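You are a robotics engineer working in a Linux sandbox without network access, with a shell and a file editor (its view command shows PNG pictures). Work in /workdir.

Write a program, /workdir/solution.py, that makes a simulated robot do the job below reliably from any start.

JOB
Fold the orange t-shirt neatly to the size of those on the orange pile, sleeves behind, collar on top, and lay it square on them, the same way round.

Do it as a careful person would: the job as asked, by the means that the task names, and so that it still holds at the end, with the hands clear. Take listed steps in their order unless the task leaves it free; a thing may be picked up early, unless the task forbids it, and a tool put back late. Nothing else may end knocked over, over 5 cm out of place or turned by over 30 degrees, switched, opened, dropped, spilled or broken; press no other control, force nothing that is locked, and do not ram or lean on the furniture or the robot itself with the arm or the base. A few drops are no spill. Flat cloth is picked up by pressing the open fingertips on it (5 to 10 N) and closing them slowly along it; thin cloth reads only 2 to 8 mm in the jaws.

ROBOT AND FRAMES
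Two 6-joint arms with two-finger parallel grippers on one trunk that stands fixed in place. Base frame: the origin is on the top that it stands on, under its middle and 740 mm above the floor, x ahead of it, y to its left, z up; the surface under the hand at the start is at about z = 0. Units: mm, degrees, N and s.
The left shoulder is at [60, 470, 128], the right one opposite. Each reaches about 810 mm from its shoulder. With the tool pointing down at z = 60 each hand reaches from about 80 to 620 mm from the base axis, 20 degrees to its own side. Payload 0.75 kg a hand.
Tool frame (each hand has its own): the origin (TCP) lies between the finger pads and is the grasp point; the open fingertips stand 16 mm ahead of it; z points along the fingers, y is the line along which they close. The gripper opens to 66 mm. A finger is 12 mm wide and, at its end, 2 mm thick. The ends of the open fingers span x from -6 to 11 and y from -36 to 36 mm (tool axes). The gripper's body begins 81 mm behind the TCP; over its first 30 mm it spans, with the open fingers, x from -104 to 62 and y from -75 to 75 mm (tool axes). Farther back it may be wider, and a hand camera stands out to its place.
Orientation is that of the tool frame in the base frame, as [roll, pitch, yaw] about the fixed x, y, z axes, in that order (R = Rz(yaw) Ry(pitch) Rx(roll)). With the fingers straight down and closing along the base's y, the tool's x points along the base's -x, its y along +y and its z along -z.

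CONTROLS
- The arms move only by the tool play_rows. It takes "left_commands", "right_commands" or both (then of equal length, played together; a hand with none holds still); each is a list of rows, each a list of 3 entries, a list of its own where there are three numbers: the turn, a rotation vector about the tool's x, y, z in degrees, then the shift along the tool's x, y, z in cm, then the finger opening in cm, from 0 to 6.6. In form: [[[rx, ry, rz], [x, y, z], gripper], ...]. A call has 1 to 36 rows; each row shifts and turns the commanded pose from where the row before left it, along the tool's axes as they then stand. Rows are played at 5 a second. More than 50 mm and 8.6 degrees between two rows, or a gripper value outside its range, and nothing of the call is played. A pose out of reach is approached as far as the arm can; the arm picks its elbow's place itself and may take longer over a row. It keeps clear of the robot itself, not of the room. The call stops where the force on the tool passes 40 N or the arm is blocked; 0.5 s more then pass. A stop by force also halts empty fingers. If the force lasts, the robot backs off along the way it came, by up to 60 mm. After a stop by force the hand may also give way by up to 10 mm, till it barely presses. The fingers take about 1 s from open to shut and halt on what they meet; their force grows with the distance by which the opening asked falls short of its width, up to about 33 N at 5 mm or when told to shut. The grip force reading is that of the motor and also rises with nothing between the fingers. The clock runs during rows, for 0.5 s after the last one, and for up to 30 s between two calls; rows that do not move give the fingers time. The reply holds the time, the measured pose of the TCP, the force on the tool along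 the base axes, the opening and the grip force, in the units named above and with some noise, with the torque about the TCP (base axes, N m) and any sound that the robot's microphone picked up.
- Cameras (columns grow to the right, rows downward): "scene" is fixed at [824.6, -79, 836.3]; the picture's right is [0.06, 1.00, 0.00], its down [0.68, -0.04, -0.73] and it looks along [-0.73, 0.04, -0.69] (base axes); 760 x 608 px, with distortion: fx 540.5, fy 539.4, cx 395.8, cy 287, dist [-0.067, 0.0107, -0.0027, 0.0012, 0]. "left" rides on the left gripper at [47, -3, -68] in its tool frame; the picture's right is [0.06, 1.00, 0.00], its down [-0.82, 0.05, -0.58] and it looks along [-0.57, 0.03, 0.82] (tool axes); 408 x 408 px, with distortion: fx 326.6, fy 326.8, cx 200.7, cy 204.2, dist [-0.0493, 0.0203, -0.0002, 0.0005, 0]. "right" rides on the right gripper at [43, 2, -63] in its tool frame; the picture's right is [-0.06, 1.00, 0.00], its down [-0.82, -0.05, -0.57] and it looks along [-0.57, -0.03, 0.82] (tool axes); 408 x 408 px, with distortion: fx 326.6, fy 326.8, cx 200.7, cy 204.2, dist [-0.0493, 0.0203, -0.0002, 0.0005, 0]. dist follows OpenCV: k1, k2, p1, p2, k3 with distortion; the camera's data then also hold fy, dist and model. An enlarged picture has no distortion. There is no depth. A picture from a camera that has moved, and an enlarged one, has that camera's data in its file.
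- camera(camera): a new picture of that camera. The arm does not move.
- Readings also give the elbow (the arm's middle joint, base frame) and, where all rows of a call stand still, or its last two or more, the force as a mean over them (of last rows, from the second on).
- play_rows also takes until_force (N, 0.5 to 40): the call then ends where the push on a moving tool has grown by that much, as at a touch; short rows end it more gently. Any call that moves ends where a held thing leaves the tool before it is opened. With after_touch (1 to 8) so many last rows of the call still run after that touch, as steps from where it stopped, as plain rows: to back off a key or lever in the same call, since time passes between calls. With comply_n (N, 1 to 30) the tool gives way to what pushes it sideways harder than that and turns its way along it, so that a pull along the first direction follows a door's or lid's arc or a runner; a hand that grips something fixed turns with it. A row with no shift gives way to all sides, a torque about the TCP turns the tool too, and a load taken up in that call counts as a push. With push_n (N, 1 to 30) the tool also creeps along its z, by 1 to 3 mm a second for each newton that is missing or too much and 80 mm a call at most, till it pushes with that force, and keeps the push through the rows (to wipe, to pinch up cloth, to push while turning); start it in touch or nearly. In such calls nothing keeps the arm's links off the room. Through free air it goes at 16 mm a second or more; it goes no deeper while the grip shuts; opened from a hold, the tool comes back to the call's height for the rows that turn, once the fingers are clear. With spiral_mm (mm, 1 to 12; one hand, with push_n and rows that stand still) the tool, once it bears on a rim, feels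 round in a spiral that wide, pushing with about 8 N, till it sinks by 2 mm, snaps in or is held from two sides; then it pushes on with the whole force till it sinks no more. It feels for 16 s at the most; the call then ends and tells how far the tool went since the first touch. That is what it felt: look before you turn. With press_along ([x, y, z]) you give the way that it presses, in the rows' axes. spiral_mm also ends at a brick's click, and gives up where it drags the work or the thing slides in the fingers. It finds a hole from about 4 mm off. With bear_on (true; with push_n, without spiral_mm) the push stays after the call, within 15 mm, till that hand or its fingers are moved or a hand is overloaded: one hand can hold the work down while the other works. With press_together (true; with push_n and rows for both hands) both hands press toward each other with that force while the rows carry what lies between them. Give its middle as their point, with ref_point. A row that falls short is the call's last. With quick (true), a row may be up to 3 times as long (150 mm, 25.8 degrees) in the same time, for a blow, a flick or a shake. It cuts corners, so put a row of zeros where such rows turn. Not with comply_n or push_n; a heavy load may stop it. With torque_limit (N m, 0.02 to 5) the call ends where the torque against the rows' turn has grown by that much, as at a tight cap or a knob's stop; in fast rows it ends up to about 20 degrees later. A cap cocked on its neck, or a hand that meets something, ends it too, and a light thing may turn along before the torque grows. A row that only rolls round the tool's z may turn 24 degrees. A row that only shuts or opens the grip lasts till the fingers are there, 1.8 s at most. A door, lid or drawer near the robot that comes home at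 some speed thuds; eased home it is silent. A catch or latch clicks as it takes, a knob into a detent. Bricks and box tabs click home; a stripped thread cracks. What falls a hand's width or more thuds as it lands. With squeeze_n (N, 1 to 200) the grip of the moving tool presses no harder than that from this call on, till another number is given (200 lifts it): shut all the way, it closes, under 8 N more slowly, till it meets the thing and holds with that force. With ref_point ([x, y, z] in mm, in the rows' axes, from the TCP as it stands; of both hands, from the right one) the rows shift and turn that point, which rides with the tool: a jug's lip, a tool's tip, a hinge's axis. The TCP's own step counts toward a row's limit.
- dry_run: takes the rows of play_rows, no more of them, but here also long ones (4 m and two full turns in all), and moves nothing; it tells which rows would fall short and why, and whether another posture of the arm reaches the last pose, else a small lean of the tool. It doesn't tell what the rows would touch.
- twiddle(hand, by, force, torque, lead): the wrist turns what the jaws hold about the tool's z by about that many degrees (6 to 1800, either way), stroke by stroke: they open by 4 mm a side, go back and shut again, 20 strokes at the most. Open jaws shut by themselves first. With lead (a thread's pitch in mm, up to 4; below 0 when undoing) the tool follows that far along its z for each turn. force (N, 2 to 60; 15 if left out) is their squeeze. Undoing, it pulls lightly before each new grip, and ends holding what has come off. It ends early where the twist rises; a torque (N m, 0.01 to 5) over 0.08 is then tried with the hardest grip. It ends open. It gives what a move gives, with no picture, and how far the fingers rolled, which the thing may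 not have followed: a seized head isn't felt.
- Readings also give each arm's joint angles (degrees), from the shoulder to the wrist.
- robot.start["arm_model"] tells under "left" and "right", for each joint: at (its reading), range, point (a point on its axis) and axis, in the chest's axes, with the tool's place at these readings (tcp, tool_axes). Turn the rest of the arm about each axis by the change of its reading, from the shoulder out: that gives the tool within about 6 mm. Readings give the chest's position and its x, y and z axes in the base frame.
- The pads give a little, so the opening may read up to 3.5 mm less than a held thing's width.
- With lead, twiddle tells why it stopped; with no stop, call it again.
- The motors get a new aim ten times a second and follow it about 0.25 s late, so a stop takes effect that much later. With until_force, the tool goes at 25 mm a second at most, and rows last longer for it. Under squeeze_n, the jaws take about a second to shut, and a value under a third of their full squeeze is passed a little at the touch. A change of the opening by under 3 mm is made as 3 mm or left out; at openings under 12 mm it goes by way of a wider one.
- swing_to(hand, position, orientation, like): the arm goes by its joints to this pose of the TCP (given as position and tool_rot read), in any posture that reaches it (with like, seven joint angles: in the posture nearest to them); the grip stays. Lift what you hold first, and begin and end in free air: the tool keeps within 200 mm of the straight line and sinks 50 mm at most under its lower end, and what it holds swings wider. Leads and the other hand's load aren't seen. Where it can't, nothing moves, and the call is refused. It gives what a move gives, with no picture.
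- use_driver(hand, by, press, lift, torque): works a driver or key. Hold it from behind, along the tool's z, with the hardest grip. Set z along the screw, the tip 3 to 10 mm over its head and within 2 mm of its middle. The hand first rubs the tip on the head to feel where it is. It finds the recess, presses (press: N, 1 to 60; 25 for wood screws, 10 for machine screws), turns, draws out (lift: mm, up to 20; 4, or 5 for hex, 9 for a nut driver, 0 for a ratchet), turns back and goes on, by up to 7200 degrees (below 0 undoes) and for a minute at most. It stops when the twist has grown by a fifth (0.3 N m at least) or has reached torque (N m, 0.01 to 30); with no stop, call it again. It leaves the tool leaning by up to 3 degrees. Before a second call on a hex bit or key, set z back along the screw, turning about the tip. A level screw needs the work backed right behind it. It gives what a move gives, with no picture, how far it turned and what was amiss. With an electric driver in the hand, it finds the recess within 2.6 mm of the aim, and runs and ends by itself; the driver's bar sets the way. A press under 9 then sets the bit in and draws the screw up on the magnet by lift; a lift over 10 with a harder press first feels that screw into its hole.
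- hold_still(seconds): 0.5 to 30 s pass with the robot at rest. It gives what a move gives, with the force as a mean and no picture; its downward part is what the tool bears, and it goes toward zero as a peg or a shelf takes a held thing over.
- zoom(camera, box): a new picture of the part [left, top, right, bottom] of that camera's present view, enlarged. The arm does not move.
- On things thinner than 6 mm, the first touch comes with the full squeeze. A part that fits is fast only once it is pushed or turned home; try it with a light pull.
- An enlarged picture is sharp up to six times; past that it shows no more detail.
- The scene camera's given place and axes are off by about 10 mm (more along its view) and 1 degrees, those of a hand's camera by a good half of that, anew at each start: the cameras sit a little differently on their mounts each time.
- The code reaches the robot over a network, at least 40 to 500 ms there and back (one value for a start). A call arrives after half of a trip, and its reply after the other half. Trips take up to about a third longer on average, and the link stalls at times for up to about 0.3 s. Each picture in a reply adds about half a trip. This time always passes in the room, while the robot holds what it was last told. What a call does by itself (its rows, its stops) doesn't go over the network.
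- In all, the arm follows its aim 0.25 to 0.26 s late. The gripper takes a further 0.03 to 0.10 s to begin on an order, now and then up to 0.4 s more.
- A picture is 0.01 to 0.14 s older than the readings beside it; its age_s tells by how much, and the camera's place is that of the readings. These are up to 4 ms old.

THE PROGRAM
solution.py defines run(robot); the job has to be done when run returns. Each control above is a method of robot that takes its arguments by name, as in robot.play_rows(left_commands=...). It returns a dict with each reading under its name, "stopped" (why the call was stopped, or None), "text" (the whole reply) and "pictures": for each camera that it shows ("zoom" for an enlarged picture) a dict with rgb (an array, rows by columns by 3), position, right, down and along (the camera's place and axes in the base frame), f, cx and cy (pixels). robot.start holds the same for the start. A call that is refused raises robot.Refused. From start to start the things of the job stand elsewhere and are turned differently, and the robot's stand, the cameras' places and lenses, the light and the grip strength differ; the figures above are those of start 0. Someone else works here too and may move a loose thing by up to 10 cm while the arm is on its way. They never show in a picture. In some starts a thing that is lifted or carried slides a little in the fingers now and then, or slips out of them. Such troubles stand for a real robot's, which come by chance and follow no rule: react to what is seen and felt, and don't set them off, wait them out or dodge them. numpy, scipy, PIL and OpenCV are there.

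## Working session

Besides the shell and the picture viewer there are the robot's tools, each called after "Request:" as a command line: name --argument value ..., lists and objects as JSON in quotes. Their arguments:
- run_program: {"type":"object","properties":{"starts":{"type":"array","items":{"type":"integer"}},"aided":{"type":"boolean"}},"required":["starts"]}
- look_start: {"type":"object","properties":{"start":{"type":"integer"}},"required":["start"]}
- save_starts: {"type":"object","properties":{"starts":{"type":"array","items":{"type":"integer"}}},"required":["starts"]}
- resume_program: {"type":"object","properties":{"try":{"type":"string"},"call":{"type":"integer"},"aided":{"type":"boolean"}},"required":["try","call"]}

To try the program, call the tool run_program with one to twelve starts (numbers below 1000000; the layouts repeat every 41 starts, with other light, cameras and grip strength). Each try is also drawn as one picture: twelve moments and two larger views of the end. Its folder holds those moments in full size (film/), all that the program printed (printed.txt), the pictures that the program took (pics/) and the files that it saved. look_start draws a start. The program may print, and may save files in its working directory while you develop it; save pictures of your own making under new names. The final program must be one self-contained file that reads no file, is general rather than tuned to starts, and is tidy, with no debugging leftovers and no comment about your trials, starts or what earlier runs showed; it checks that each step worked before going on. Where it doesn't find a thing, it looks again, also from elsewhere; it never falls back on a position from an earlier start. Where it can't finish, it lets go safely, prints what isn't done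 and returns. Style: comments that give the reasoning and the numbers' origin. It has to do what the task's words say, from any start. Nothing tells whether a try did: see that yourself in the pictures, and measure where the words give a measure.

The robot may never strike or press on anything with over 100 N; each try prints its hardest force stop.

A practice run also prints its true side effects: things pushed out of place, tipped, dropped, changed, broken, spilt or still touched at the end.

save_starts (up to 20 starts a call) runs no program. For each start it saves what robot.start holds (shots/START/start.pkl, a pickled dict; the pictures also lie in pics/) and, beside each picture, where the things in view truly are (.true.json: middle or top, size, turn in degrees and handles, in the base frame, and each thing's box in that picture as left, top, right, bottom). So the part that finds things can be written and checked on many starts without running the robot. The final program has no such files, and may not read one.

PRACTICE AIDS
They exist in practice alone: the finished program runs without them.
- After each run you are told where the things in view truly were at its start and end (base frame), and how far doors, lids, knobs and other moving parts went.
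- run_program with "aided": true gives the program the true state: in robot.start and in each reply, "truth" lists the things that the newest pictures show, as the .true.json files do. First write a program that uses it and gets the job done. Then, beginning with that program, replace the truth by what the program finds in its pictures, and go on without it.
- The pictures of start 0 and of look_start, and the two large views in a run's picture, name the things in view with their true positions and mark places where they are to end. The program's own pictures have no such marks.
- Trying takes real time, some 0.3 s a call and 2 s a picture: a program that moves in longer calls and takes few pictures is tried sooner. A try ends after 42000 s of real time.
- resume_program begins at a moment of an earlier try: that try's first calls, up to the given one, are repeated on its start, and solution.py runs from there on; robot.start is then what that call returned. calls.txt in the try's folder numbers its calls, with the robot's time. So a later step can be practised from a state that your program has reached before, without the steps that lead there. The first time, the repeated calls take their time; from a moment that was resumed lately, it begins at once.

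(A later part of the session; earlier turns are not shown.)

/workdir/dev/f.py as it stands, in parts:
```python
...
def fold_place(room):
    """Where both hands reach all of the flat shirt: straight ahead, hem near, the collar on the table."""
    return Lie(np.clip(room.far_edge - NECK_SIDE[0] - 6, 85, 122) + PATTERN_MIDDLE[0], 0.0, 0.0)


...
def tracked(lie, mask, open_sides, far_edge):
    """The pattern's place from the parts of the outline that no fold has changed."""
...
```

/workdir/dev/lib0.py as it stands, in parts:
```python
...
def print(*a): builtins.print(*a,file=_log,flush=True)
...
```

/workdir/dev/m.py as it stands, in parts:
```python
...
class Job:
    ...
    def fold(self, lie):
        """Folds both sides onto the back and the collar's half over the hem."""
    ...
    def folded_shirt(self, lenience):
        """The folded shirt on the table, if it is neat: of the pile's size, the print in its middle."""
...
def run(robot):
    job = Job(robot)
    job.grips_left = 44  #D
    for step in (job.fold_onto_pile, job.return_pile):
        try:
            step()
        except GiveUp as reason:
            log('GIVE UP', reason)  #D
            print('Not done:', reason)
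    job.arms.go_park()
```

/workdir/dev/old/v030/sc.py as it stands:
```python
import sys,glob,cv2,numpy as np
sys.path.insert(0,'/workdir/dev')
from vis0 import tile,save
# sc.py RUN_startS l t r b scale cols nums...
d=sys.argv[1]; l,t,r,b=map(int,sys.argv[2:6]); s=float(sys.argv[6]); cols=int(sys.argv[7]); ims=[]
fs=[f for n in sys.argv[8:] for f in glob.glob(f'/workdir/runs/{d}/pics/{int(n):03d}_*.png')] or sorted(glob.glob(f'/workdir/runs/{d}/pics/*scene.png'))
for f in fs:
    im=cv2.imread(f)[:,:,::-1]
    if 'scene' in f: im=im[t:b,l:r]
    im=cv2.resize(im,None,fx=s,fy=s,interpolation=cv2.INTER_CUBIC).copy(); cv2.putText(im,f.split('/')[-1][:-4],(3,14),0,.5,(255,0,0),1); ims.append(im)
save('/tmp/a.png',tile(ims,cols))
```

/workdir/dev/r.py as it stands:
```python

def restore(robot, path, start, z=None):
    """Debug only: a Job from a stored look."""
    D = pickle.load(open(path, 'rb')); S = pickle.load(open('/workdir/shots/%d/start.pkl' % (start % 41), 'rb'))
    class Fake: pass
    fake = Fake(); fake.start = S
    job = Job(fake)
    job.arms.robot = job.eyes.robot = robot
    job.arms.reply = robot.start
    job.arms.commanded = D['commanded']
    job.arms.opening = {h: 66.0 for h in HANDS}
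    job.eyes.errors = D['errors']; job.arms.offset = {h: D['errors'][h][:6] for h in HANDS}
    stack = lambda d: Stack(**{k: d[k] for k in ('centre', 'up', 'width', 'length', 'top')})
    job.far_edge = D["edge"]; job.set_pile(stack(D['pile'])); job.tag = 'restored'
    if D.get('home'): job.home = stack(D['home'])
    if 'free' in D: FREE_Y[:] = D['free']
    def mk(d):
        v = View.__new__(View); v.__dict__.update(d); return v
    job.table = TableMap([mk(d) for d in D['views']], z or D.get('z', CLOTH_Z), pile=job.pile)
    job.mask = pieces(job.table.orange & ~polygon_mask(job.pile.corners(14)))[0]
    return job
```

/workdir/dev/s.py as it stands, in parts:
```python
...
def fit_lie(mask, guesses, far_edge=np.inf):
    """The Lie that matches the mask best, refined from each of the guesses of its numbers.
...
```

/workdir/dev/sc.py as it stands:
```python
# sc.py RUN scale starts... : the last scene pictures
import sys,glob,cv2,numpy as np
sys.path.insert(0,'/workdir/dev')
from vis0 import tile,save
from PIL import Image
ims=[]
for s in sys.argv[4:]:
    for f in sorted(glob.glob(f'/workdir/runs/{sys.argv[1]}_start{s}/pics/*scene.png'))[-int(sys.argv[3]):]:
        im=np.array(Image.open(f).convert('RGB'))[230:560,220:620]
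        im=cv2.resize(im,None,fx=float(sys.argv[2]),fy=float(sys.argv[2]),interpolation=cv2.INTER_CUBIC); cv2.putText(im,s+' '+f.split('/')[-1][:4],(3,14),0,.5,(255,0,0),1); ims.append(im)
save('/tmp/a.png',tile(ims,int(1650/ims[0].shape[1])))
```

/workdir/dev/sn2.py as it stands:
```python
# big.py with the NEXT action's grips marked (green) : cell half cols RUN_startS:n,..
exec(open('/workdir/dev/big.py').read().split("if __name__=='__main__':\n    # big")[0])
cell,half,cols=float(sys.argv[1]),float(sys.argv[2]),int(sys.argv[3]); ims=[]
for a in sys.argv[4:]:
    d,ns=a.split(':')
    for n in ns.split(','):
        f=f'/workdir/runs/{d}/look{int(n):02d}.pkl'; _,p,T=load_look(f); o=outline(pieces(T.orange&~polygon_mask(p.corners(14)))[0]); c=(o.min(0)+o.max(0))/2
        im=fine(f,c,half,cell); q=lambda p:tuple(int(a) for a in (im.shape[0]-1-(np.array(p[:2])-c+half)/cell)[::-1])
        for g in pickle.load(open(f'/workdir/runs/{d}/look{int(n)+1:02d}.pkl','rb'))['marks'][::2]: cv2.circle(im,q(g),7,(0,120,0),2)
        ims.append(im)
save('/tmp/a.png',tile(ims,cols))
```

```bash
cd /workdir/dev; grep "LOOK 13\|LOOK 14" -A2 ../runs/039_start47/log.txt | cut -c1-250; T=$(grep "LOOK 13" ../runs/039_start47/log.txt | awk '{print $6}'); echo $T; head -3 ../runs/039_start47/calls.txt | cut -c1-200; grep -n "camera" ../runs/039_start47/calls.txt | awk -v t=$T '{print}' | cut -c1-100 | sed -n '1,3p'; cat res.sh
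```

```text
LOOK 13 hem 3 t 625.1 23:08 [([362.0, 14.0, 5.0], 21.0, 0.92)]
  flat? flaws 1 [138.2   1.5] 2.445666898813011 [None, None]
  side -1 hem_x 20 [138.2   1.5] 2.4 over [ 66.  65.  63.  63.  64.  63.  64.  63.  62.  62.  63.  62.  70.  69.  69.  69.  69.  67.  68.  67.  89. 100.  99.  99.  97.  96.  95.  96.  96.]
--
LOOK 14 side-1 2 t 661.1 23:14 [([358.0, 18.0, 6.0], 31.0, 0.73)]
  side -1 hem_x 20 [131.5 -10.3] 1.2 over [ 6.  7.  4.  6.  6.  5.  2.  6.  9. 12. 12. 11. 10. 10.  9.  9.  8.  7.  5.  4.  3.  1.  1.  1.  1.  3.  0.  1.  1.]
  side 1 hem_x 31 [131.5 -10.3] 1.2 over [67. 67. 68. 68. 66. 66. 66. 65. 66. 68. 67. 77. 78. 77. 72. 72. 69. 69. 67. 67. 66. 74. 77. 80. 82. 86. 89. 92.]
625.1
1 2.4 s play_rows
2 3.6 s play_rows
3 3.7 s camera
3:3 3.7 s camera
6:6 7.5 s camera
9:9 14.1 s camera
#!/bin/bash
# res.sh RUN_startS : log + combined picture of scene shots and the pile look
cd /workdir/dev; date; cut -c1-200 ../runs/$1/log.txt | grep -v '^ \[' | grep -v "${2:-^  play}"
rm -f /tmp/a.png /tmp/b.png; python sc.py $1 230 130 760 540 0.72 4 && cp /tmp/a.png /tmp/b.png; python big.py 0.7 190 1 $1:p
python - <<'P'
import cv2,numpy as np
a,b=cv2.imread('/tmp/a.png'),cv2.imread('/tmp/b.png')
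w=max(a.shape[1],b.shape[1]); cv2.imwrite('/tmp/a.png',np.vstack([np.pad(i,((0,0),(0,w-i.shape[1]),(0,0))) for i in (b,a)]))
P
```

```bash
cd /workdir/dev; awk '$2>=618 && $2<=630' ../runs/039_start47/calls.txt; sed -i "s|start % 41), 'rb'))|start if os.path.exists('/workdir/shots/%d' % start) else start % 41), 'rb'))|; s|^def restore|import os\n\n\ndef restore|" r.py; sed -n 1,10p r.py; head -12 e23.py; cat > e25.py <<'E'


def run(robot):
    job = restore(robot, '/workdir/runs/039_start47/look13.pkl', 47)
    place = fold_place(job.room)
    flat = tracked(fit_lie(job.mask, [[*place.origin, place.angle]], job.far_edge), job.mask, (1, -1), job.far_edge)
    with suppress(Misfolded):
        job.fold(flat)
        job.folded_shirt(1.0)
E
sed -i 's/^\(.*\)start % 41), .rb.))$/&/' r.py; python - <<'E'
s=open('/workdir/dev/r.py').read(); print([l for l in s.split('\n') if 'shots' in l])
E
./build.sh k.py v.py c.py y.py p.py s.py a.py g.py f.py u.py w.py m.py r.py e25.py
```

```text
280 618.2 s play_rows
281 619.0 s play_rows
282 619.1 s camera
283 624.3 s play_rows
284 625.1 s play_rows
285 625.1 s camera
286 629.9 s play_rows


import os


def restore(robot, path, start, z=None):
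    """Debug only: a Job from a stored look."""
    D = pickle.load(open(path, 'rb')); S = pickle.load(open('/workdir/shots/%d/start.pkl' % (start if os.path.exists('/workdir/shots/%d' % start) else start % 41), 'rb'))
    class Fake: pass
    fake = Fake(); fake.start = S


def truth(job, tag):
    job.eyes.take('scene')
    job.arms.reply = {**job.arms.reply}
    r = job.arms.robot.camera(camera='scene')
    for t in r.get('truth', []):
        if 'neck' in t:
            c = np.array(t['centre']); up = unit(np.array(t['neck'][:2]) - c[:2]); A = np.array([up, left_of(up)])
            log('TRUTH', tag, c, 'top', t['top_z'], 'neck', t['neck'], ((np.array(t['corners'])[:, :2] - c[:2]) @ A.T).round().astype(int).tolist(), 'own', t['own_corners'])


["    D = pickle.load(open(path, 'rb')); S = pickle.load(open('/workdir/shots/%d/start.pkl' % (start if os.path.exists('/workdir/shots/%d' % start) else start % 41), 'rb'))"]
2461 ../solution.py
```

Request:
resume_program --try "039_start47" --call 285 --aided true

```text
start 47: the program ran to its end; ended at 740 s after 51 calls; force stops 0; side effects: club pile was pushed out of place; picture: runs/041_start47/film.png
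truly, at the start (base frame, mm): orange t-shirt middle [91.0, 171.0, 28.0], its own corners (two of the hem, then the upper outer ends) [[38.0, 210.0, 2.0], [35.0, 118.0, 2.0], [54.0, 82.0, 1.0], [78.0, 264.0, 1.0]], the middle of its top edge [178.0, 118.0, 2.0], 21% lying open; folded orange t-shirt middle [161.0, -274.0, 31.0], turned -107.0 degrees; folded orange t-shirt middle [157.0, -281.0, 10.0], turned -110.0 degrees
truly, at the end (base frame, mm): orange t-shirt middle [206.0, -12.0, 15.0], its own corners (two of the hem, then the upper outer ends) [[134.0, -58.0, 12.0], [136.0, 55.0, 8.0], [152.0, 8.0, 6.0], [199.0, -83.0, 11.0]], the middle of its top edge [99.0, -44.0, 2.0], 28% lying open
```

```bash
cd /workdir/dev; ls ../runs | tail -3; cut -c1-220 ../runs/041_start47/log.txt; python sn2.py 1.1 250 4 041_start47:1,2 2>/dev/null; cp /tmp/a.png /tmp/b.png; python big.py 1.0 250 3 041_start47:1,2,3
```

```text
039_start63
039_start71
041_start47
pile [ 351.6 -375.   -44.6] 181 x 219 edge 644.0 [array([ 357., -372.,  -43.])]
  side -1 hem_x 20 [138.2   1.5] 2.4 over [ 67.  66.  65.  64.  65.  65.  66.  65.  65.  65.  66.  65.  73.  72.  73.  73.  73.  72.  73.  71.  94. 105. 104. 105. 103. 102. 101. 102. 102.]
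  grips [[ 20.  157.   42.7]
 [318.  188.   17.8]]
CARRY side-1 0.75 {'left': (array([ 164.6, -147.5,    0. ,    2.4]), array([161. , -65.3,  14. ,   2.4])), 'right': (array([ 463.6, -165.8,    0. ,    2.4]), array([457.7, -27.7,  14. ,   2.4]))}
  play t=631.1 rows 17 sim 6.0 real 3 l tip [ 168.7 -144.7   85.8] err [3.8 2.6 0.8] F [-0.3  3.   1.9] w 36.0/0
  play t=634.9 rows 16 sim 3.8 real 2 r tip [ 458.6 -162.3   80.5] err [-5.   3.7 -4.5] F [-8.1 -5.4 -1.5] w 36.0/0
  play t=635.9 rows 2 sim 1.0 real 1 l tip [ 164.  -144.6   24.7] err [-0.8  2.5 -3.2] F [-3.2 15.4 -1.3] w 36.0/0 r tip [ 462.6 -160.7   28.8] err [-1.2  5.4  0.9] F [0.9 0.9 2.4] w 36.0/0
  play t=637.1 rows 3 sim 1.2 real 5 l tip [ 163.8 -147.9    5.8] err [-0.6 -2.5  5.4] F [ 0.9 -9.4  8.3] w 36.0/0 r tip [ 462.8 -164.8    7.8] err [ 1.6  9.3 11.8] F [ 1.1  1.6 14.3] w 35.6/0
  play t=642.7 rows 1 sim 5.6 real 49 l tip [ 168.3 -147.5    6.3] err [ 3.8 -1.9  5.8] F [ 2.1 -7.6  9.6] w 3.6/3 r tip [ 463.3 -163.2    8.1] err [ 2.1 10.8 12.1] F [-0.8  1.1 12.2] w 3.2/25
pinched [('left', array([ 168.3, -147.5,    6.3]), array([ 164.6, -147.5,    0. ]), 3.6), ('right', array([ 463.3, -163.2,    8.1]), array([ 463.6, -165.8,   -0. ]), 3.2)]
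  play t=646.0 rows 14 sim 3.3 real 23 l tip [161.8 -67.3  12.4] err [ 0.6 -2.  -1.6] F [ 1.5 -4.6  1. ] w 2.2/25 r tip [457.6 -24.3  11.6] err [-0.3  3.5 -2.4] F [6.  8.3 7.1] w 3.2/25
  play t=647.0 rows 1 sim 1.0 real 8 l tip [160.1 -69.4  15.9] err [-0.8 -4.   1.9] F [ 0.4 -2.9  4. ] w 19.4/0 r tip [457.4 -22.6  11.5] err [-0.6  5.2 -2.5] F [3.3 6.  3.8] w 20.2/0
  play t=648.7 rows 5 sim 1.7 real 10 l tip [170.  -49.3  86.2] err [ -3.5   1.9 -15. ] F [-1.   0.3 -3.8] w 20.2/0 r tip [454.3 -27.9 103.1] err [ 1.   0.3 -5.6] F [ -8.3 -11.8  -2.3] w 20.2/0
  play t=651.9 rows 13 sim 3.2 real 1 l tip [299.4 416.6 270. ] err [-0.5 -3.2  0.2] F [ 4.1 -1.3  3.7] w 65.9/0
  play t=654.9 rows 12 sim 3.0 real 1 r tip [ 305.  -415.2  269. ] err [ 4.8  5.2 -1. ] F [3.7 1.6 2.8] w 65.5/0
  play t=657.4 rows 9 sim 2.5 real 1 l tip [129.1 125.2 450.5] err [ 1.8 -1.1 -1.1] F [-2.7  4.9 -9.4] w 65.9/0
  play t=658.2 rows 1 sim 0.8 real 0 l tip [129.1 125.5 451. ] err [ 1.8 -0.8 -0.6] F [-2.5  4.5 -9.5] w 65.9/0
  play t=661.6 rows 13 sim 3.4 real 2 r tip [ 306.6 -168.1  504.7] err [-1.6  2.3 -5.1] F [-3.8 -4.8 -9. ] w 65.5/0
  play t=662.4 rows 1 sim 0.8 real 0 r tip [ 306.3 -167.7  505.2] err [-1.9  2.6 -4.7] F [-4.2 -2.8 -7. ] w 65.5/0
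LOOK 1 side-1 2 t 662.4 04:35 [([358.0, 19.0, 6.0], 32.0, 0.72)]
  side -1 hem_x 34 [131.3  -8.7] 0.4 over [-3. -2.  0.  4.  8. 12. 12. 15. 15. 15. 14. 12. 10.  8.  8.  6.  4.  6.  4.  4.  2.  2.  4.  2.  2.  1.  1.  1.]
  side 1 hem_x 30 [131.3  -8.7] 0.4 over [69. 69. 67. 70. 68. 68. 68. 69. 69. 69. 71. 80. 80. 80. 78. 76. 76. 74. 73. 72. 72. 72. 80. 83. 87. 90. 94. 97. 99.]
  grips [[ 30.  159.   38.7]
 [318.  175.   28.6]]
CARRY side+1 0.73 {'right': (array([ 160.2,  143.5,    0. , -179.6]), array([ 160.9,   55.2,   14. , -179.6])), 'left': (array([ 448.1,  161.7,    0. , -179.6]), array([ 448.9,   47.2,   14. , -179.6]))}
  play t=667.6 rows 20 sim 5.2 real 2 r tip [160.9 142.   75.9] err [ 0.5 -1.2 -9.2] F [-0.6 -4.2  0.9] w 35.6/0
  play t=670.5 rows 11 sim 2.9 real 2 l tip [448.4 161.5  91.1] err [ 0.4 -0.1  6.2] F [ 0.6 -0.1  3.4] w 35.6/0
  play t=671.4 rows 2 sim 0.9 real 1 l tip [448.6 162.9  34.9] err [0.5 1.1 6.9] F [ 1.4 -0.8  2.7] w 35.6/0 r tip [158.6 140.1  16. ] err [ -1.9  -3.  -12.1] F [ -1.  -11.5   0.1] w 35.6/0
  play t=672.6 rows 3 sim 1.2 real 6 l tip [448.4 162.    5.6] err [ 4.6 -1.4 15.3] F [ 1.9  0.1 14. ] w 35.3/0 r tip [159.9 143.9   6.8] err [-1.6  2.  -0.2] F [-0.1  9.1  9.8] w 35.6/0
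  play t=674.0 rows 1 sim 1.4 real 12 l tip [446.3 155.1   5.9] err [ 2.7 -8.  15.6] F [ 4.6 -4.3 13.4] w 3.6/25 r tip [169.1 142.    7.1] err [7.6 0.3 0.1] F [0.9 0.4 9. ] w 2.2/25
pinched [('right', array([169.1, 142. ,   7.1]), array([160.2, 143.5,  -0. ]), 2.2), ('left', array([446.3, 155.1,   5.9]), array([448.1, 161.7,   0. ]), 3.6)]
  play t=677.2 rows 13 sim 3.2 real 23 l tip [444.9  46.2  13.7] err [-4.  -1.2 -0.2] F [-10.3  10.8  -0.4] w 3.2/25 r tip [163.9  57.5  10.6] err [ 2.8  2.6 -3. ] F [0.5 1.4 4.1] w 2.2/25
  play t=679.0 rows 1 sim 1.8 real 12 l tip [444.8  46.2  12.7] err [-4.  -1.2 -1.2] F [-11.    9.6  -0.3] w 20.5/0 r tip [160.7  59.4  15. ] err [-0.3  4.4  1.1] F [ 0.1 -0.3  3. ] w 19.4/0
  play t=680.7 rows 5 sim 1.7 real 8 l tip [448.9  43.   97.1] err [ -3.7  -0.4 -17.3] F [ 4.1 -4.6 -1.6] w 20.5/0 r tip [172.7  40.1  79.5] err [ -1.2  -1.8 -21.6] F [ 0.5  1.8 -4.1] w 20.2/0
  play t=683.5 rows 11 sim 2.8 real 1 l tip [300.3 418.4 272.8] err [ 0.3 -1.4  2.9] F [ 4.3 -1.1  3.2] w 65.9/0
  play t=686.5 rows 12 sim 3.0 real 1 r tip [ 300.  -414.3  269.9] err [-0.1  5.9 -0.1] F [3.7 1.1 3.4] w 65.9/0
  play t=692.2 rows 25 sim 5.7 real 3 l tip [308.6 141.4 454. ] err [-1.9  1.4 -0.8] F [-2.9  5.5 -8.2] w 65.9/0
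  play t=693.0 rows 1 sim 0.8 real 0 l tip [308.7 141.4 454.4] err [-1.8  1.4 -0.5] F [-3.6  5.8 -7.2] w 65.9/0
  play t=698.8 rows 25 sim 5.8 real 3 r tip [250.6 -91.  339.2] err [-3.3  1.  -7.2] F [ 0.5 -5.9 -3.5] w 65.9/0
  play t=699.6 rows 1 sim 0.8 real 0 r tip [250.9 -90.8 339.7] err [-3.1  1.2 -6.8] F [ 0.2 -6.7 -4.1] w 65.9/0
  play t=701.4 rows 5 sim 1.8 real 1 l tip [485.8 214.4 410. ] err [-4.6  1.9  2.7] F [-1.7  1.6 -1. ] w 65.9/0
  play t=702.2 rows 1 sim 0.8 real 0 l tip [486.7 214.7 409.7] err [-3.7  2.2  2.4] F [-1.2  0.8 -0.4] w 65.9/0
LOOK 2 side+1 3 t 702.2 04:36 [([357.0, 0.0, 8.0], 39.0, 0.53)]
  side 1 hem_x 51 [131.7  -8.6] 1.1 over [-24. -21. -19. -19. -20. -18. -12.  -6.  -4.  -1.  12.  14.  16.  17.  19.  19.  19.  18.  19.  17.  19.  18.  18.  20.  18.  19.  18.]
  shoulders [423.5 422.7] [132.6 -23.4] 5.1 [ 80.  88. 102. 100.  97.  95.  95.] [ 80.  94.  94.  94.  96. 101. 104.] [ 74. -82.]
CARRY cross 0.17 {'left': (array([ 527.9,   86.4,    0. , -264.9]), array([ 119.6,   49.8,   22. , -264.9])), 'right': (array([ 540.9,  -69. ,    0. , -264.9]), array([ 133.8,  -99.6,   22. , -264.9]))}
  play t=706.4 rows 17 sim 4.2 real 2 l tip [526.   84.9  88.9] err [-2.  -1.6  3.9] F [ 1.3 -0.3  1.9] w 51.8/0
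  play t=710.4 rows 17 sim 4.0 real 2 r tip [540.2 -70.5  77.3] err [-0.8 -1.1 -7.4] F [-12.6  -6.5  -1.2] w 51.8/0
  play t=711.4 rows 2 sim 1.0 real 1 l tip [526.   85.2  32.7] err [-1.9 -1.3  4.6] F [ 1.  -0.8  1.9] w 51.8/0 r tip [544.2 -71.1  28.7] err [ 3.3 -1.8  0.8] F [1.8 1.1 2.1] w 51.8/0
  play t=712.7 rows 3 sim 1.3 real 5 l tip [524.8  85.6   9.5] err [-1. -5. 17.] F [-2.8  3.9 13.1] w 50.8/0 r tip [542.6 -72.3  11.7] err [ 8.7 -2.1 15.4] F [ 4.2 -1.5 14.1] w 50.8/0
  play t=714.4 rows 1 sim 1.7 real 12 l tip [526.2  81.5  10.1] err [ 0.5 -8.6 17.4] F [ 4.3 -2.3 11.3] w 5.4/17 r tip [538.1 -65.3  12.4] err [ 4.1  4.8 16. ] F [-1.4 -1.5 11.1] w 3.6/25
pinched [('left', array([526.2,  81.5,  10.1]), array([527.9,  86.4,  -0. ]), 5.4), ('right', array([538.1, -65.3,  12.4]), array([540.9, -69. ,  -0. ]), 3.6)]
  play t=720.4 rows 27 sim 6.0 real 43 l tip [117.6  46.9  26.8] err [-1.9 -2.9  4.5] F [-1.2 -1.7  2.9] w 4.7/16 r tip [135.1 -97.1  21.6] err [ 1.1  2.6 -0.5] F [-0.7  1.2  3.2] w 2.9/25
  play t=721.6 rows 1 sim 1.2 real 7 l tip [117.9  47.6  25.3] err [-1.7 -2.2  3. ] F [-0.9  0.1  2.4] w 35.6/0 r tip [136.6 -98.2  19.7] err [ 2.5  1.6 -2.4] F [ 1.1 -1.   2.6] w 35.6/0
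  play t=723.3 rows 5 sim 1.7 real 9 l tip [111.4  71.5  98.3] err [ 2.3  2.8 -6.4] F [ 0.8  0.3 -4.8] w 35.6/0 r tip [ 126.5 -119.6   96.1] err [  4.1  -2.5 -10.7] F [ 0.6 -0.6 -3.5] w 36.0/0
  play t=728.1 rows 21 sim 4.8 real 2 l tip [297.5 419.8 266.5] err [-2.3 -0.3 -3.4] F [ 0.8 -0.6 -3.6] w 65.5/0
  play t=732.7 rows 20 sim 4.6 real 2 r tip [ 298.3 -417.4  263.7] err [-1.6  2.8 -6.4] F [-0.7  1.  -3.4] w 65.9/0
  play t=736.2 rows 14 sim 3.5 real 2 r tip [154.6  31.5 359. ] err [ -2.8   0.3 -11.6] F [-1.4 -7.5 -5.3] w 65.9/0
  play t=737.0 rows 1 sim 0.8 real 0 r tip [154.8  32.  359.3] err [ -2.6   0.8 -11.3] F [-2.2 -7.9 -4.9] w 65.9/0
  play t=739.1 rows 5 sim 2.1 real 1 r tip [323.6 117.5 282.9] err [ -1.8   3.5 -12.8] F [-4.1 -4.6 -2.6] w 65.9/0
  play t=739.8 rows 1 sim 0.7 real 0 r tip [324.1 117.9 283.2] err [ -1.4   3.9 -12.5] F [-1.8 -4.4 -0.9] w 65.9/0
LOOK 3 cross 2 t 739.8 04:37 [([206.0, -12.0, 15.0], 44.0, 0.28)]
  dark from collar end 107
  folded 189 x 225 sticks 8 square 0.89 flaw 0.58 [ 199.4  -15.1 -172.6] print [-25.3   6. ]
```

View /tmp/a.png

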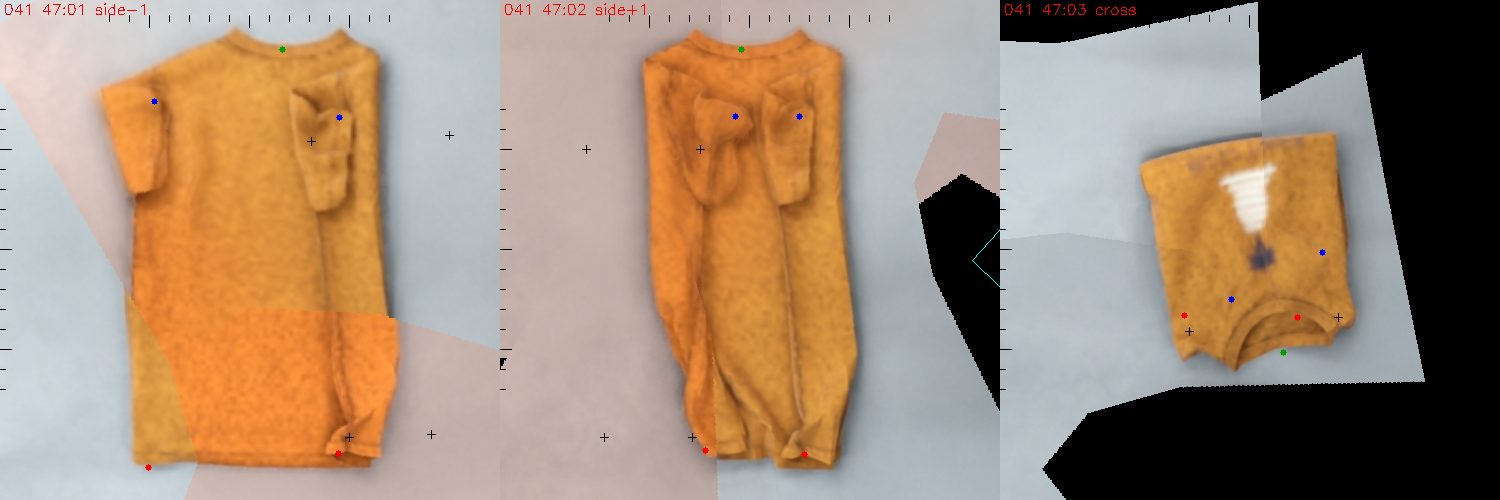

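```bash
cd /workdir/dev; cat t16.py; cat t7.py; cat u.py
```

```text
# offline pile logistics on all layouts, with push errors
import os,json
os.environ['MODS']='k.py v.py c.py y.py p.py s.py a.py g.py f.py u.py w.py m.py'
exec(open('/workdir/dev/d.py').read())
exec(open('/workdir/dev/layouts.py').read())
from multiprocessing import Pool
FX=.39 if len(sys.argv)>7 or len(sys.argv)==1 else .75
def one(s):
    global push
    push_reach.cache_clear(); FREE_Y[:]=[-620,620]; rng=np.random.default_rng(s)
    class F: start=pickle.load(open(f'/workdir/shots/{s}/start.pkl','rb'))
    job=Job.__new__(Job); job.arms=Arms(F); job.home=None; job.far_edge=EDGES[s]
    x,y,a=PILES[s]; job.set_pile(Stack(np.array([x,y],float),toward(a+90.),184,226,42.)); job.home=job.pile
    T=json.load(open(f'/workdir/shots/{s}/pics/000_scene.true.json'))['things']
    heap=[t for t in T if 'neck' in t][0]; job.mask=grown(hull_of(np.array(heap['corners'])[:,:2]),12); heapmask=job.mask
    im=np.full(GRID.shape[:2]+(3,),255,np.uint8); im[TO_ROBOT<0]=0; im[job.room.to_edge<0]=200; im[job.mask]=(255,200,150); im=show(im)
    trail=[]; col=[(0,160,0)]
    def fake_push(arms,c):
        (h,w),=c.ways.items(); cv2.polylines(im,[np.int32(px(w[:,:2]))],False,col[0],3); trail.append(h[0])
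    push=fake_push
    def measure(e):
        d=distance(e.centre,job.pile.centre)
        job.set_pile(e.at(e.pose+rng.normal(size=3)*np.array([1,1,.3])*(3+d*.05)*(d>0)))
        cv2.polylines(im,[np.int32(px(job.pile.corners()))],True,col[0],1)
    job.measure_pile=measure; t=time.time()
    cv2.polylines(im,[np.int32(px(job.pile.corners()))],True,(0,0,0),3)
    job.make_room(); trail.append('|')
    job.mask=hull_of(np.array([[200,-330],[200,200],[350,200],[350,-330]])*[1,np.sign(y)]); job.make_room(); trail.append('|')
    st=folded_at(fold_place(job.room),job.pile); st.top=36; st.length=233; job.mask=polygon_mask(st.corners())
    cv2.polylines(im,[np.int32(px(st.corners()))],True,(255,120,0),2); col[0]=(0,0,255)
    planned=lambda pile: pile.gaps(pile.pose,st)>12 and plan_transfer(st,job.mask,pile)
    ok=job.slide_pile(planned, partial(job.haul_to, st), 14); trail.append('|' if ok else 'X')
    stop=np.r_[job.pile.pose,job.pile.gaps(job.pile.pose,st)].round()
    job.mask=None; job.pile=job.pile.at(job.pile.pose); job.pile.top=78; col[0]=(255,0,0)
    try: job.return_pile()
    except GiveUp: trail.append('X')
    txt='%d %s'%(s,''.join(trail)); import resource; print(txt,stop,resource.getrusage(0).ru_maxrss//1024,'MB','%.0fs'%(time.time()-t),flush=True)
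    im=cv2.resize(im[40:460,20:700],None,fx=FX,fy=FX,interpolation=cv2.INTER_AREA); cv2.putText(im,txt,(3,12),0,.45,(200,0,200),1)
    return im
save('/tmp/a.png',tile(Pool(2).map(one,[int(a) for a in sys.argv[1:]] or list(PILES),1),6 if FX<.5 else 3))
exec(open('/workdir/dev/fake.py').read())
f0='/workdir/runs/031_start2/look08.pkl'
D=pickle.load(open(f0,'rb'))
job=restore(R(D['commanded']),f0,2); job.pile.top=42.
fs=iter(['031_start2/look09','031_start2/look10','031_start2/look11','031_start2/look11'])
def look(expected,z=CLOTH_Z):
    D=pickle.load(open('/workdir/runs/%s.pkl'%next(fs),'rb'))
    def mk(d):
        v = View.__new__(View); v.__dict__.update(d); return v
    job.table=TableMap([mk(d) for d in D['views']],z,pile=job.pile); job.mask=pieces(job.table.orange&~polygon_mask(job.pile.corners(14)))[0]
job.look=look; job.see_stack=lambda e,s=None:(e,polygon_mask(e.corners()))
pl=fold_place(job.room); lie=tracked(fit_lie(job.mask,[[*pl.origin,0]],job.far_edge),job.mask,(1,-1),job.far_edge); print(lie.unfolded(np.zeros(2)),lie.angle,flaws(lie,job.mask,job.far_edge))
job.fold(lie); print(job.put_on_pile(job.folded_shirt(1.),1.)); print(job.return_pile())


# ---------------------------------------------------------------------------
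# Sliding the pile
# ---------------------------------------------------------------------------
# The pile may lie where the shirt has to be spread, or where only one arm reaches. So it is slid
# aside, or within reach of both, and back to its place in the end. Pushed by two open fingertips
# it moves like a car: straight on or in a bend, but hardly sideways.

PUSH_Z = 1.5         # any higher, and the fingertips would slip in between the shirts
PUSH_RUN = 32.0      # they come down this far behind the pile
PUSH_LEANS = (16.0, 24.0, 32.0)  # the least lean keeps the tips down best; more keeps the hand off the top shirt
SPIN_RADIUS = 105.0  # how far from its middle the pile bears on the table, on average
HOPELESS = 36.0      # in pushes, the cost of a pose that leads nowhere
# A lattice of poses: x, y and heading.
LATTICE_FROM, LATTICE_STEP, LATTICE_SHAPE = np.array([-120.0, -700.0, 0.0]), np.array([20.0, 20.0, 10.0]), (42, 71, 36)
LATTICE = LATTICE_FROM + LATTICE_STEP * np.moveaxis(np.indices(LATTICE_SHAPE), 0, -1)


def lattice_cells(poses):
    cells = np.rint((poses - LATTICE_FROM) / LATTICE_STEP).astype(np.int32)
    return np.ravel_multi_index(tuple(np.moveaxis(cells, -1, 0)), LATTICE_SHAPE, mode=('clip', 'clip', 'wrap'))


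def lattice_value(values, poses):
    cells = np.moveaxis((poses - LATTICE_FROM) / LATTICE_STEP, -1, 0)
    return ndimage.map_coordinates(values.reshape(LATTICE_SHAPE), cells, order=1, mode='grid-wrap')


def composed(poses, local):
    """Poses (..., n, 3) given in the axes of other poses (..., 3), in the table's axes."""
    return np.concatenate([placed(local[..., :2], poses[..., :2], directions_of(poses[..., 2])),
                           poses[..., None, 2:] + local[..., 2:]], -1)


@cache
def push_reach(hand):
    """Whether the hand can push, at each pose of the lattice."""
    axes = [tool_axes(LATTICE[0, 0, :, 2] + 90 * (1 - flip), flip * lean) for flip in (1, -1) for lean in PUSH_LEANS[::2]]
    return np.any([reaches(hand, lifted(LATTICE[..., :2], PUSH_Z), each, 36) for each in axes], 0).ravel()


class Pushes:
    """A set of pushes on the pile's four sides, in its own axes."""

    def __init__(self, pile, lengths, swings, slants, count):
        """swings: how far it turns. slants: its course off the side's normal; at more than
        about 10 degrees the fingertips would slip along the cloth."""
        face, length, swing, slant = (part.reshape(-1, 1) for part in np.meshgrid([0, 90, 180, 270], lengths, swings, slants))
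        depth, breadth = np.where(face % 180 == 0, [[[pile.length]], [[pile.width]]], [[[pile.width]], [[pile.length]]]) / 2
        # To turn the pile, the force has to pass its middle on the outside of the bend.
        aside = -SPIN_RADIUS**2 * np.radians(swing) / length - depth * np.tan(np.radians(slant))
        most = breadth - FULLY_OPEN / 2 - 18
        parts = np.r_[0, np.linspace(0, 1, count)]
        chords = length * parts * np.sinc(swing * parts / 360)
        ways = np.dstack([chords[..., None] * directions_of(face + slant + swing * parts / 2), swing * parts])
        contacts = np.dstack(np.broadcast_arrays(-depth - PUSH_RUN * (np.arange(count + 1) == 0), np.clip(aside, -most, most), 0))
        fingers = composed(ways + face[..., None] * (0, 0, 1), contacts[:, :, None])[:, :, 0]
        good = (np.abs(aside) < most + 15)[:, 0]
        self.ways, self.fingers = ways[good, 2:], fingers[good]
        self.costs = (1 + length / 600 + (slant / 10)**2 + 0.3 * (aside / 70)**2)[good, 0]
        # A long push misses by about a step of the lattice.
        self.doubts = np.minimum(length / 300 + np.abs(swing) / 120, 1)[good, 0]


class Haul:
    """How many pushes it takes from every pose of the pile to a goal, misses included."""

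    def __init__(self, room, pile, shirt, goal_costs):
        """shirt: a box to keep clear of, or None. goal_costs rates poses; inf where they are no goal."""
        self.shirt, self.goal_costs, self.visited = shirt, goal_costs, []
        to_shirt = signed_distance(polygon_mask(shirt.corners())) if shirt else np.full(TO_ROBOT.shape, 999.0)
        # On a short table the pile may stand out over the far edge a little.
        to_far = room.far_edge - GRID[..., 0]
        clearance = np.minimum.reduce([TO_ROBOT, room.to_ends + 15, to_far + np.clip(590 - room.far_edge, 0, 85)])
        gaps = np.ravel([map_value(clearance, placed(pile.rim(), part[..., :2], directions_of(part[..., 2]))).min(-1)
                         for part in LATTICE])
        if shirt:
            gaps = np.minimum(gaps, pile.gaps(LATTICE, shirt).ravel() - 8)
        on_table = (room.far_edge - LATTICE[..., 0] > 55).ravel()
        self.risks = np.where((gaps > -16) & on_table, (np.maximum(25 - gaps, 0) / 22)**2, np.inf)
        free = map_value(np.minimum.reduce([TO_ROBOT - 25, room.to_ends + 15, to_far - 15, to_shirt - 25]), LATTICE[..., :2]) > 0
        self.pushable = [free.ravel() & push_reach(hand) for hand in HANDS]

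        pushes = Pushes(pile, [20, 40, 70, 110, 160, 220], [0, 10, -10, 20, -20, 40, -40, 60, -60], [0], 5)
        states = np.nonzero(np.isfinite(self.risks))[0]
        poses = LATTICE.reshape(-1, 3)
        moves = []
        for chunk in np.array_split(states, 1 + len(states) // 200):
            costs, ends = self._outcomes(poses[chunk], pushes)
            moves.append((chunk, np.float32(costs), np.int32(lattice_cells(ends))))
        goals = goal_costs(poses[states])
        self.further, values = np.full((2, len(self.risks)), HOPELESS, np.float32)
        for _ in range(24):
            values[states] = np.minimum(goals, self.further[states])
            self.blurred = ndimage.gaussian_filter(values.reshape(LATTICE_SHAPE), (0.8, 0.8, 0.5), mode='wrap').ravel()
            at_risk = self.blurred - values
            for chunk, costs, ends in moves:
                self.further[chunk] = (costs + values[ends] + pushes.doubts * at_risk[ends]).min(1, initial=HOPELESS)

    def _outcomes(self, poses, pushes):
        """For each of the poses and each push: its cost, and the pose after it."""
        ways = composed(poses[:, None], pushes.ways)
        fingers = lattice_cells(composed(poses[:, None], pushes.fingers))
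        possible = np.any([pushable[fingers].all(-1) for pushable in self.pushable], 0)
        return np.where(possible, pushes.costs + self.risks[lattice_cells(ways)].max(-1), np.inf), ways[:, :, -1]

    def remaining(self, poses):
        return lattice_value(self.blurred, poses)

    def next_push(self, pile):
        """The Carry of the best push from here, with the pose that it should lead to; or None."""
        pushes = Pushes(pile, np.arange(16.0, 235, 12), np.arange(-60.0, 61, 4), [0, 5, -5], 11)
        (costs,), (ends,) = self._outcomes(pile.pose[None], pushes)
        # The lattice may promise more than the arms can do; they must not go to and fro for that.
        self.visited.append(pile.pose)
        again = sum((distance(ends[:, :2], pose[:2]) < 35) & (np.abs(wrap(ends[:, 2] - pose[2])) < 10) for pose in self.visited)
        values = np.minimum(self.goal_costs(ends), lattice_value(self.further, ends) + 1.5 * again)
        totals = costs + values + pushes.doubts * np.maximum(self.remaining(ends) - values, 0)

        def build(n):
            poses = composed(pile.pose, pushes.fingers[n])
            # The fingers are to touch the pile, the rest of the hand is not.
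            boxes = [(pile, 2, slice(len(HAND_BALLS) - 2))] + [(self.shirt,)] * bool(self.shirt)
            for lean in PUSH_LEANS:
                way = np.c_[lifted(poses[:, :2], 0.0), poses[:, 2], np.full(len(poses), lean)]
                if carry := easiest(Carry({hand: way}, FULLY_OPEN, 20.0, (0,), level=True, give=9.0, hover_z=125.0, boxes=boxes)
                                    for hand in HANDS):
                    carry.leads_to = ends[n]
                    log('  push to', ends[n], 'total %.1f' % totals[n], 'lean', lean)  #D
                    return carry
            return None

        traits = pushes.fingers[:, (0, -1)].reshape(-1, 6) / 25
        return first_possible(np.where(totals < HOPELESS - 6, 8 * totals, np.inf), build, traits, tries=60)


def push(arms, carry):
    (hand, path), = carry.paths.items()
    hover(arms, carry)
    felt = feel_table(arms, carry.postures(1))
    count = np.clip(distance(*carry.ways[hand][[2, -1], :2]) // 45, 1, 5)
    stretches = [[1, 2], *np.array_split(np.arange(3, len(path)), int(count))]
    glide(arms, [[carry.postures(number) for number in stretch] for stretch in stretches],
          {hand: felt[hand] + PUSH_Z}, carry.pace, most=(32, 9))
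    let_go(arms, [hand], FULLY_OPEN, {hand: np.r_[-24 * toward(carry.ways[hand][-1, 3]), 12]})
```

```bash
cd /workdir/dev; ./build.sh k.py v.py c.py y.py p.py s.py a.py g.py f.py u.py w.py m.py r.py; OMP_NUM_THREADS=1 timeout 200 python t7.py 2>&1 | tail -5 | cut -c1-200; OMP_NUM_THREADS=1 timeout 570 python t16.py 2>&1 | tail -45
```

```text
2452 ../solution.py
[106.4  -0.5] 1.8254204296804428 1.9685992544605113
True
None
1 ||ll|l [335. 253. 176.  71.] 163 MB 9s
0 rrrr||rr|rrlrr [ 350. -256. -180.   71.] 166 MB 17s
2 l||lll|lllllllll [341. 233. 174.  52.] 175 MB 16s
3 l||ll|lllllllll [344. 223. 167.  43.] 183 MB 17s
4 lll||l|l [375. 241. 165.  69.] 190 MB 16s
5 ll||l|l [354. 219. 173.  39.] 196 MB 15s
6 rrrr||r|rrrl [ 411. -210. -153.   56.] 202 MB 18s
7 rlrr||r|rrll [ 363. -235. -169.   57.] 199 MB 17s
8 ||ll|ll [345. 200. 175.  19.] 213 MB 8s
9 ||l|l [389. 221. 153.  58.] 214 MB 9s
10 ||l|l [352. 221. 165.  44.] 227 MB 9s
11 ||ll|llll [ 337.  269. -179.   83.] 226 MB 11s
12 rrr||r|rlrl [ 406. -226. -158.   66.] 243 MB 18s
13 ||l|l [407. 182. 165.  20.] 240 MB 9s
15 ||l|l [340. 212. 170.  32.] 252 MB 10s
14 ll||l|llll [345. 230. 180.  46.] 256 MB 12s
16 l||l|l [378. 238. 164.  67.] 274 MB 15s
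17 ll||l|ll [366. 219. 160.  45.] 271 MB 15s
18 ||l|l [ 334.  208. -180.   24.] 285 MB 9s
20 ||ll|ll [344. 225. 176.  44.] 297 MB 11s
19 rrrr||r|rrlr [ 407. -243. -144.   84.] 281 MB 20s
21 ||l|llllll [359. 242. 165.  65.] 310 MB 10s
22 llll||l|lrr [365. 245. 179.  63.] 290 MB 11s
24 ||X [  33.  215. -151.   39.] 305 MB 6s
23 ll||l|ll [355. 233. 179.  51.] 326 MB 15s
25 rrr||r|rrrl [ 442. -215. -153.   75.] 323 MB 21s
26 rlr||r|rrrr [ 414. -224. -156.   69.] 334 MB 18s
28 ||ll|l [ 335.  221. -179.   36.] 334 MB 8s
27 rrrr||r|rrlr [ 354. -236. -159.   57.] 331 MB 18s
29 ||l|l [377. 237. 161.  66.] 334 MB 9s
30 ll||l|lll [330. 238. 178.  55.] 331 MB 10s
31 ||l|l [358. 230. 168.  53.] 334 MB 9s
32 l||ll|ll [368. 226. 164.  52.] 331 MB 16s
33 rrr||r|rrlr [ 385. -234. -163.   64.] 334 MB 19s
34 rrrr||r|rlrl [ 401. -234. -160.   70.] 331 MB 19s
35 rlr||r|rrr [ 386. -226. -166.   55.] 334 MB 17s
36 ||l|l [385. 218. 159.  52.] 331 MB 8s
37 l||l|l [ 341.  237. -179.   52.] 334 MB 15s
38 r||rr|rrl [ 424. -278. -131.  113.] 331 MB 17s
39 rrrr||r|rrl [ 370. -237. -154.   63.] 334 MB 16s
```

```bash
cd /workdir/dev; sed -i 's/job.grips_left = 44  #D/job.grips_left = 46  #D/' m.py; ./build.sh k.py v.py c.py y.py p.py s.py a.py g.py f.py u.py w.py m.py; mkdir -p old/v042; cp k.py v.py c.py y.py p.py s.py a.py g.py f.py u.py w.py m.py old/v042/
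```

```text
2427 ../solution.py
```

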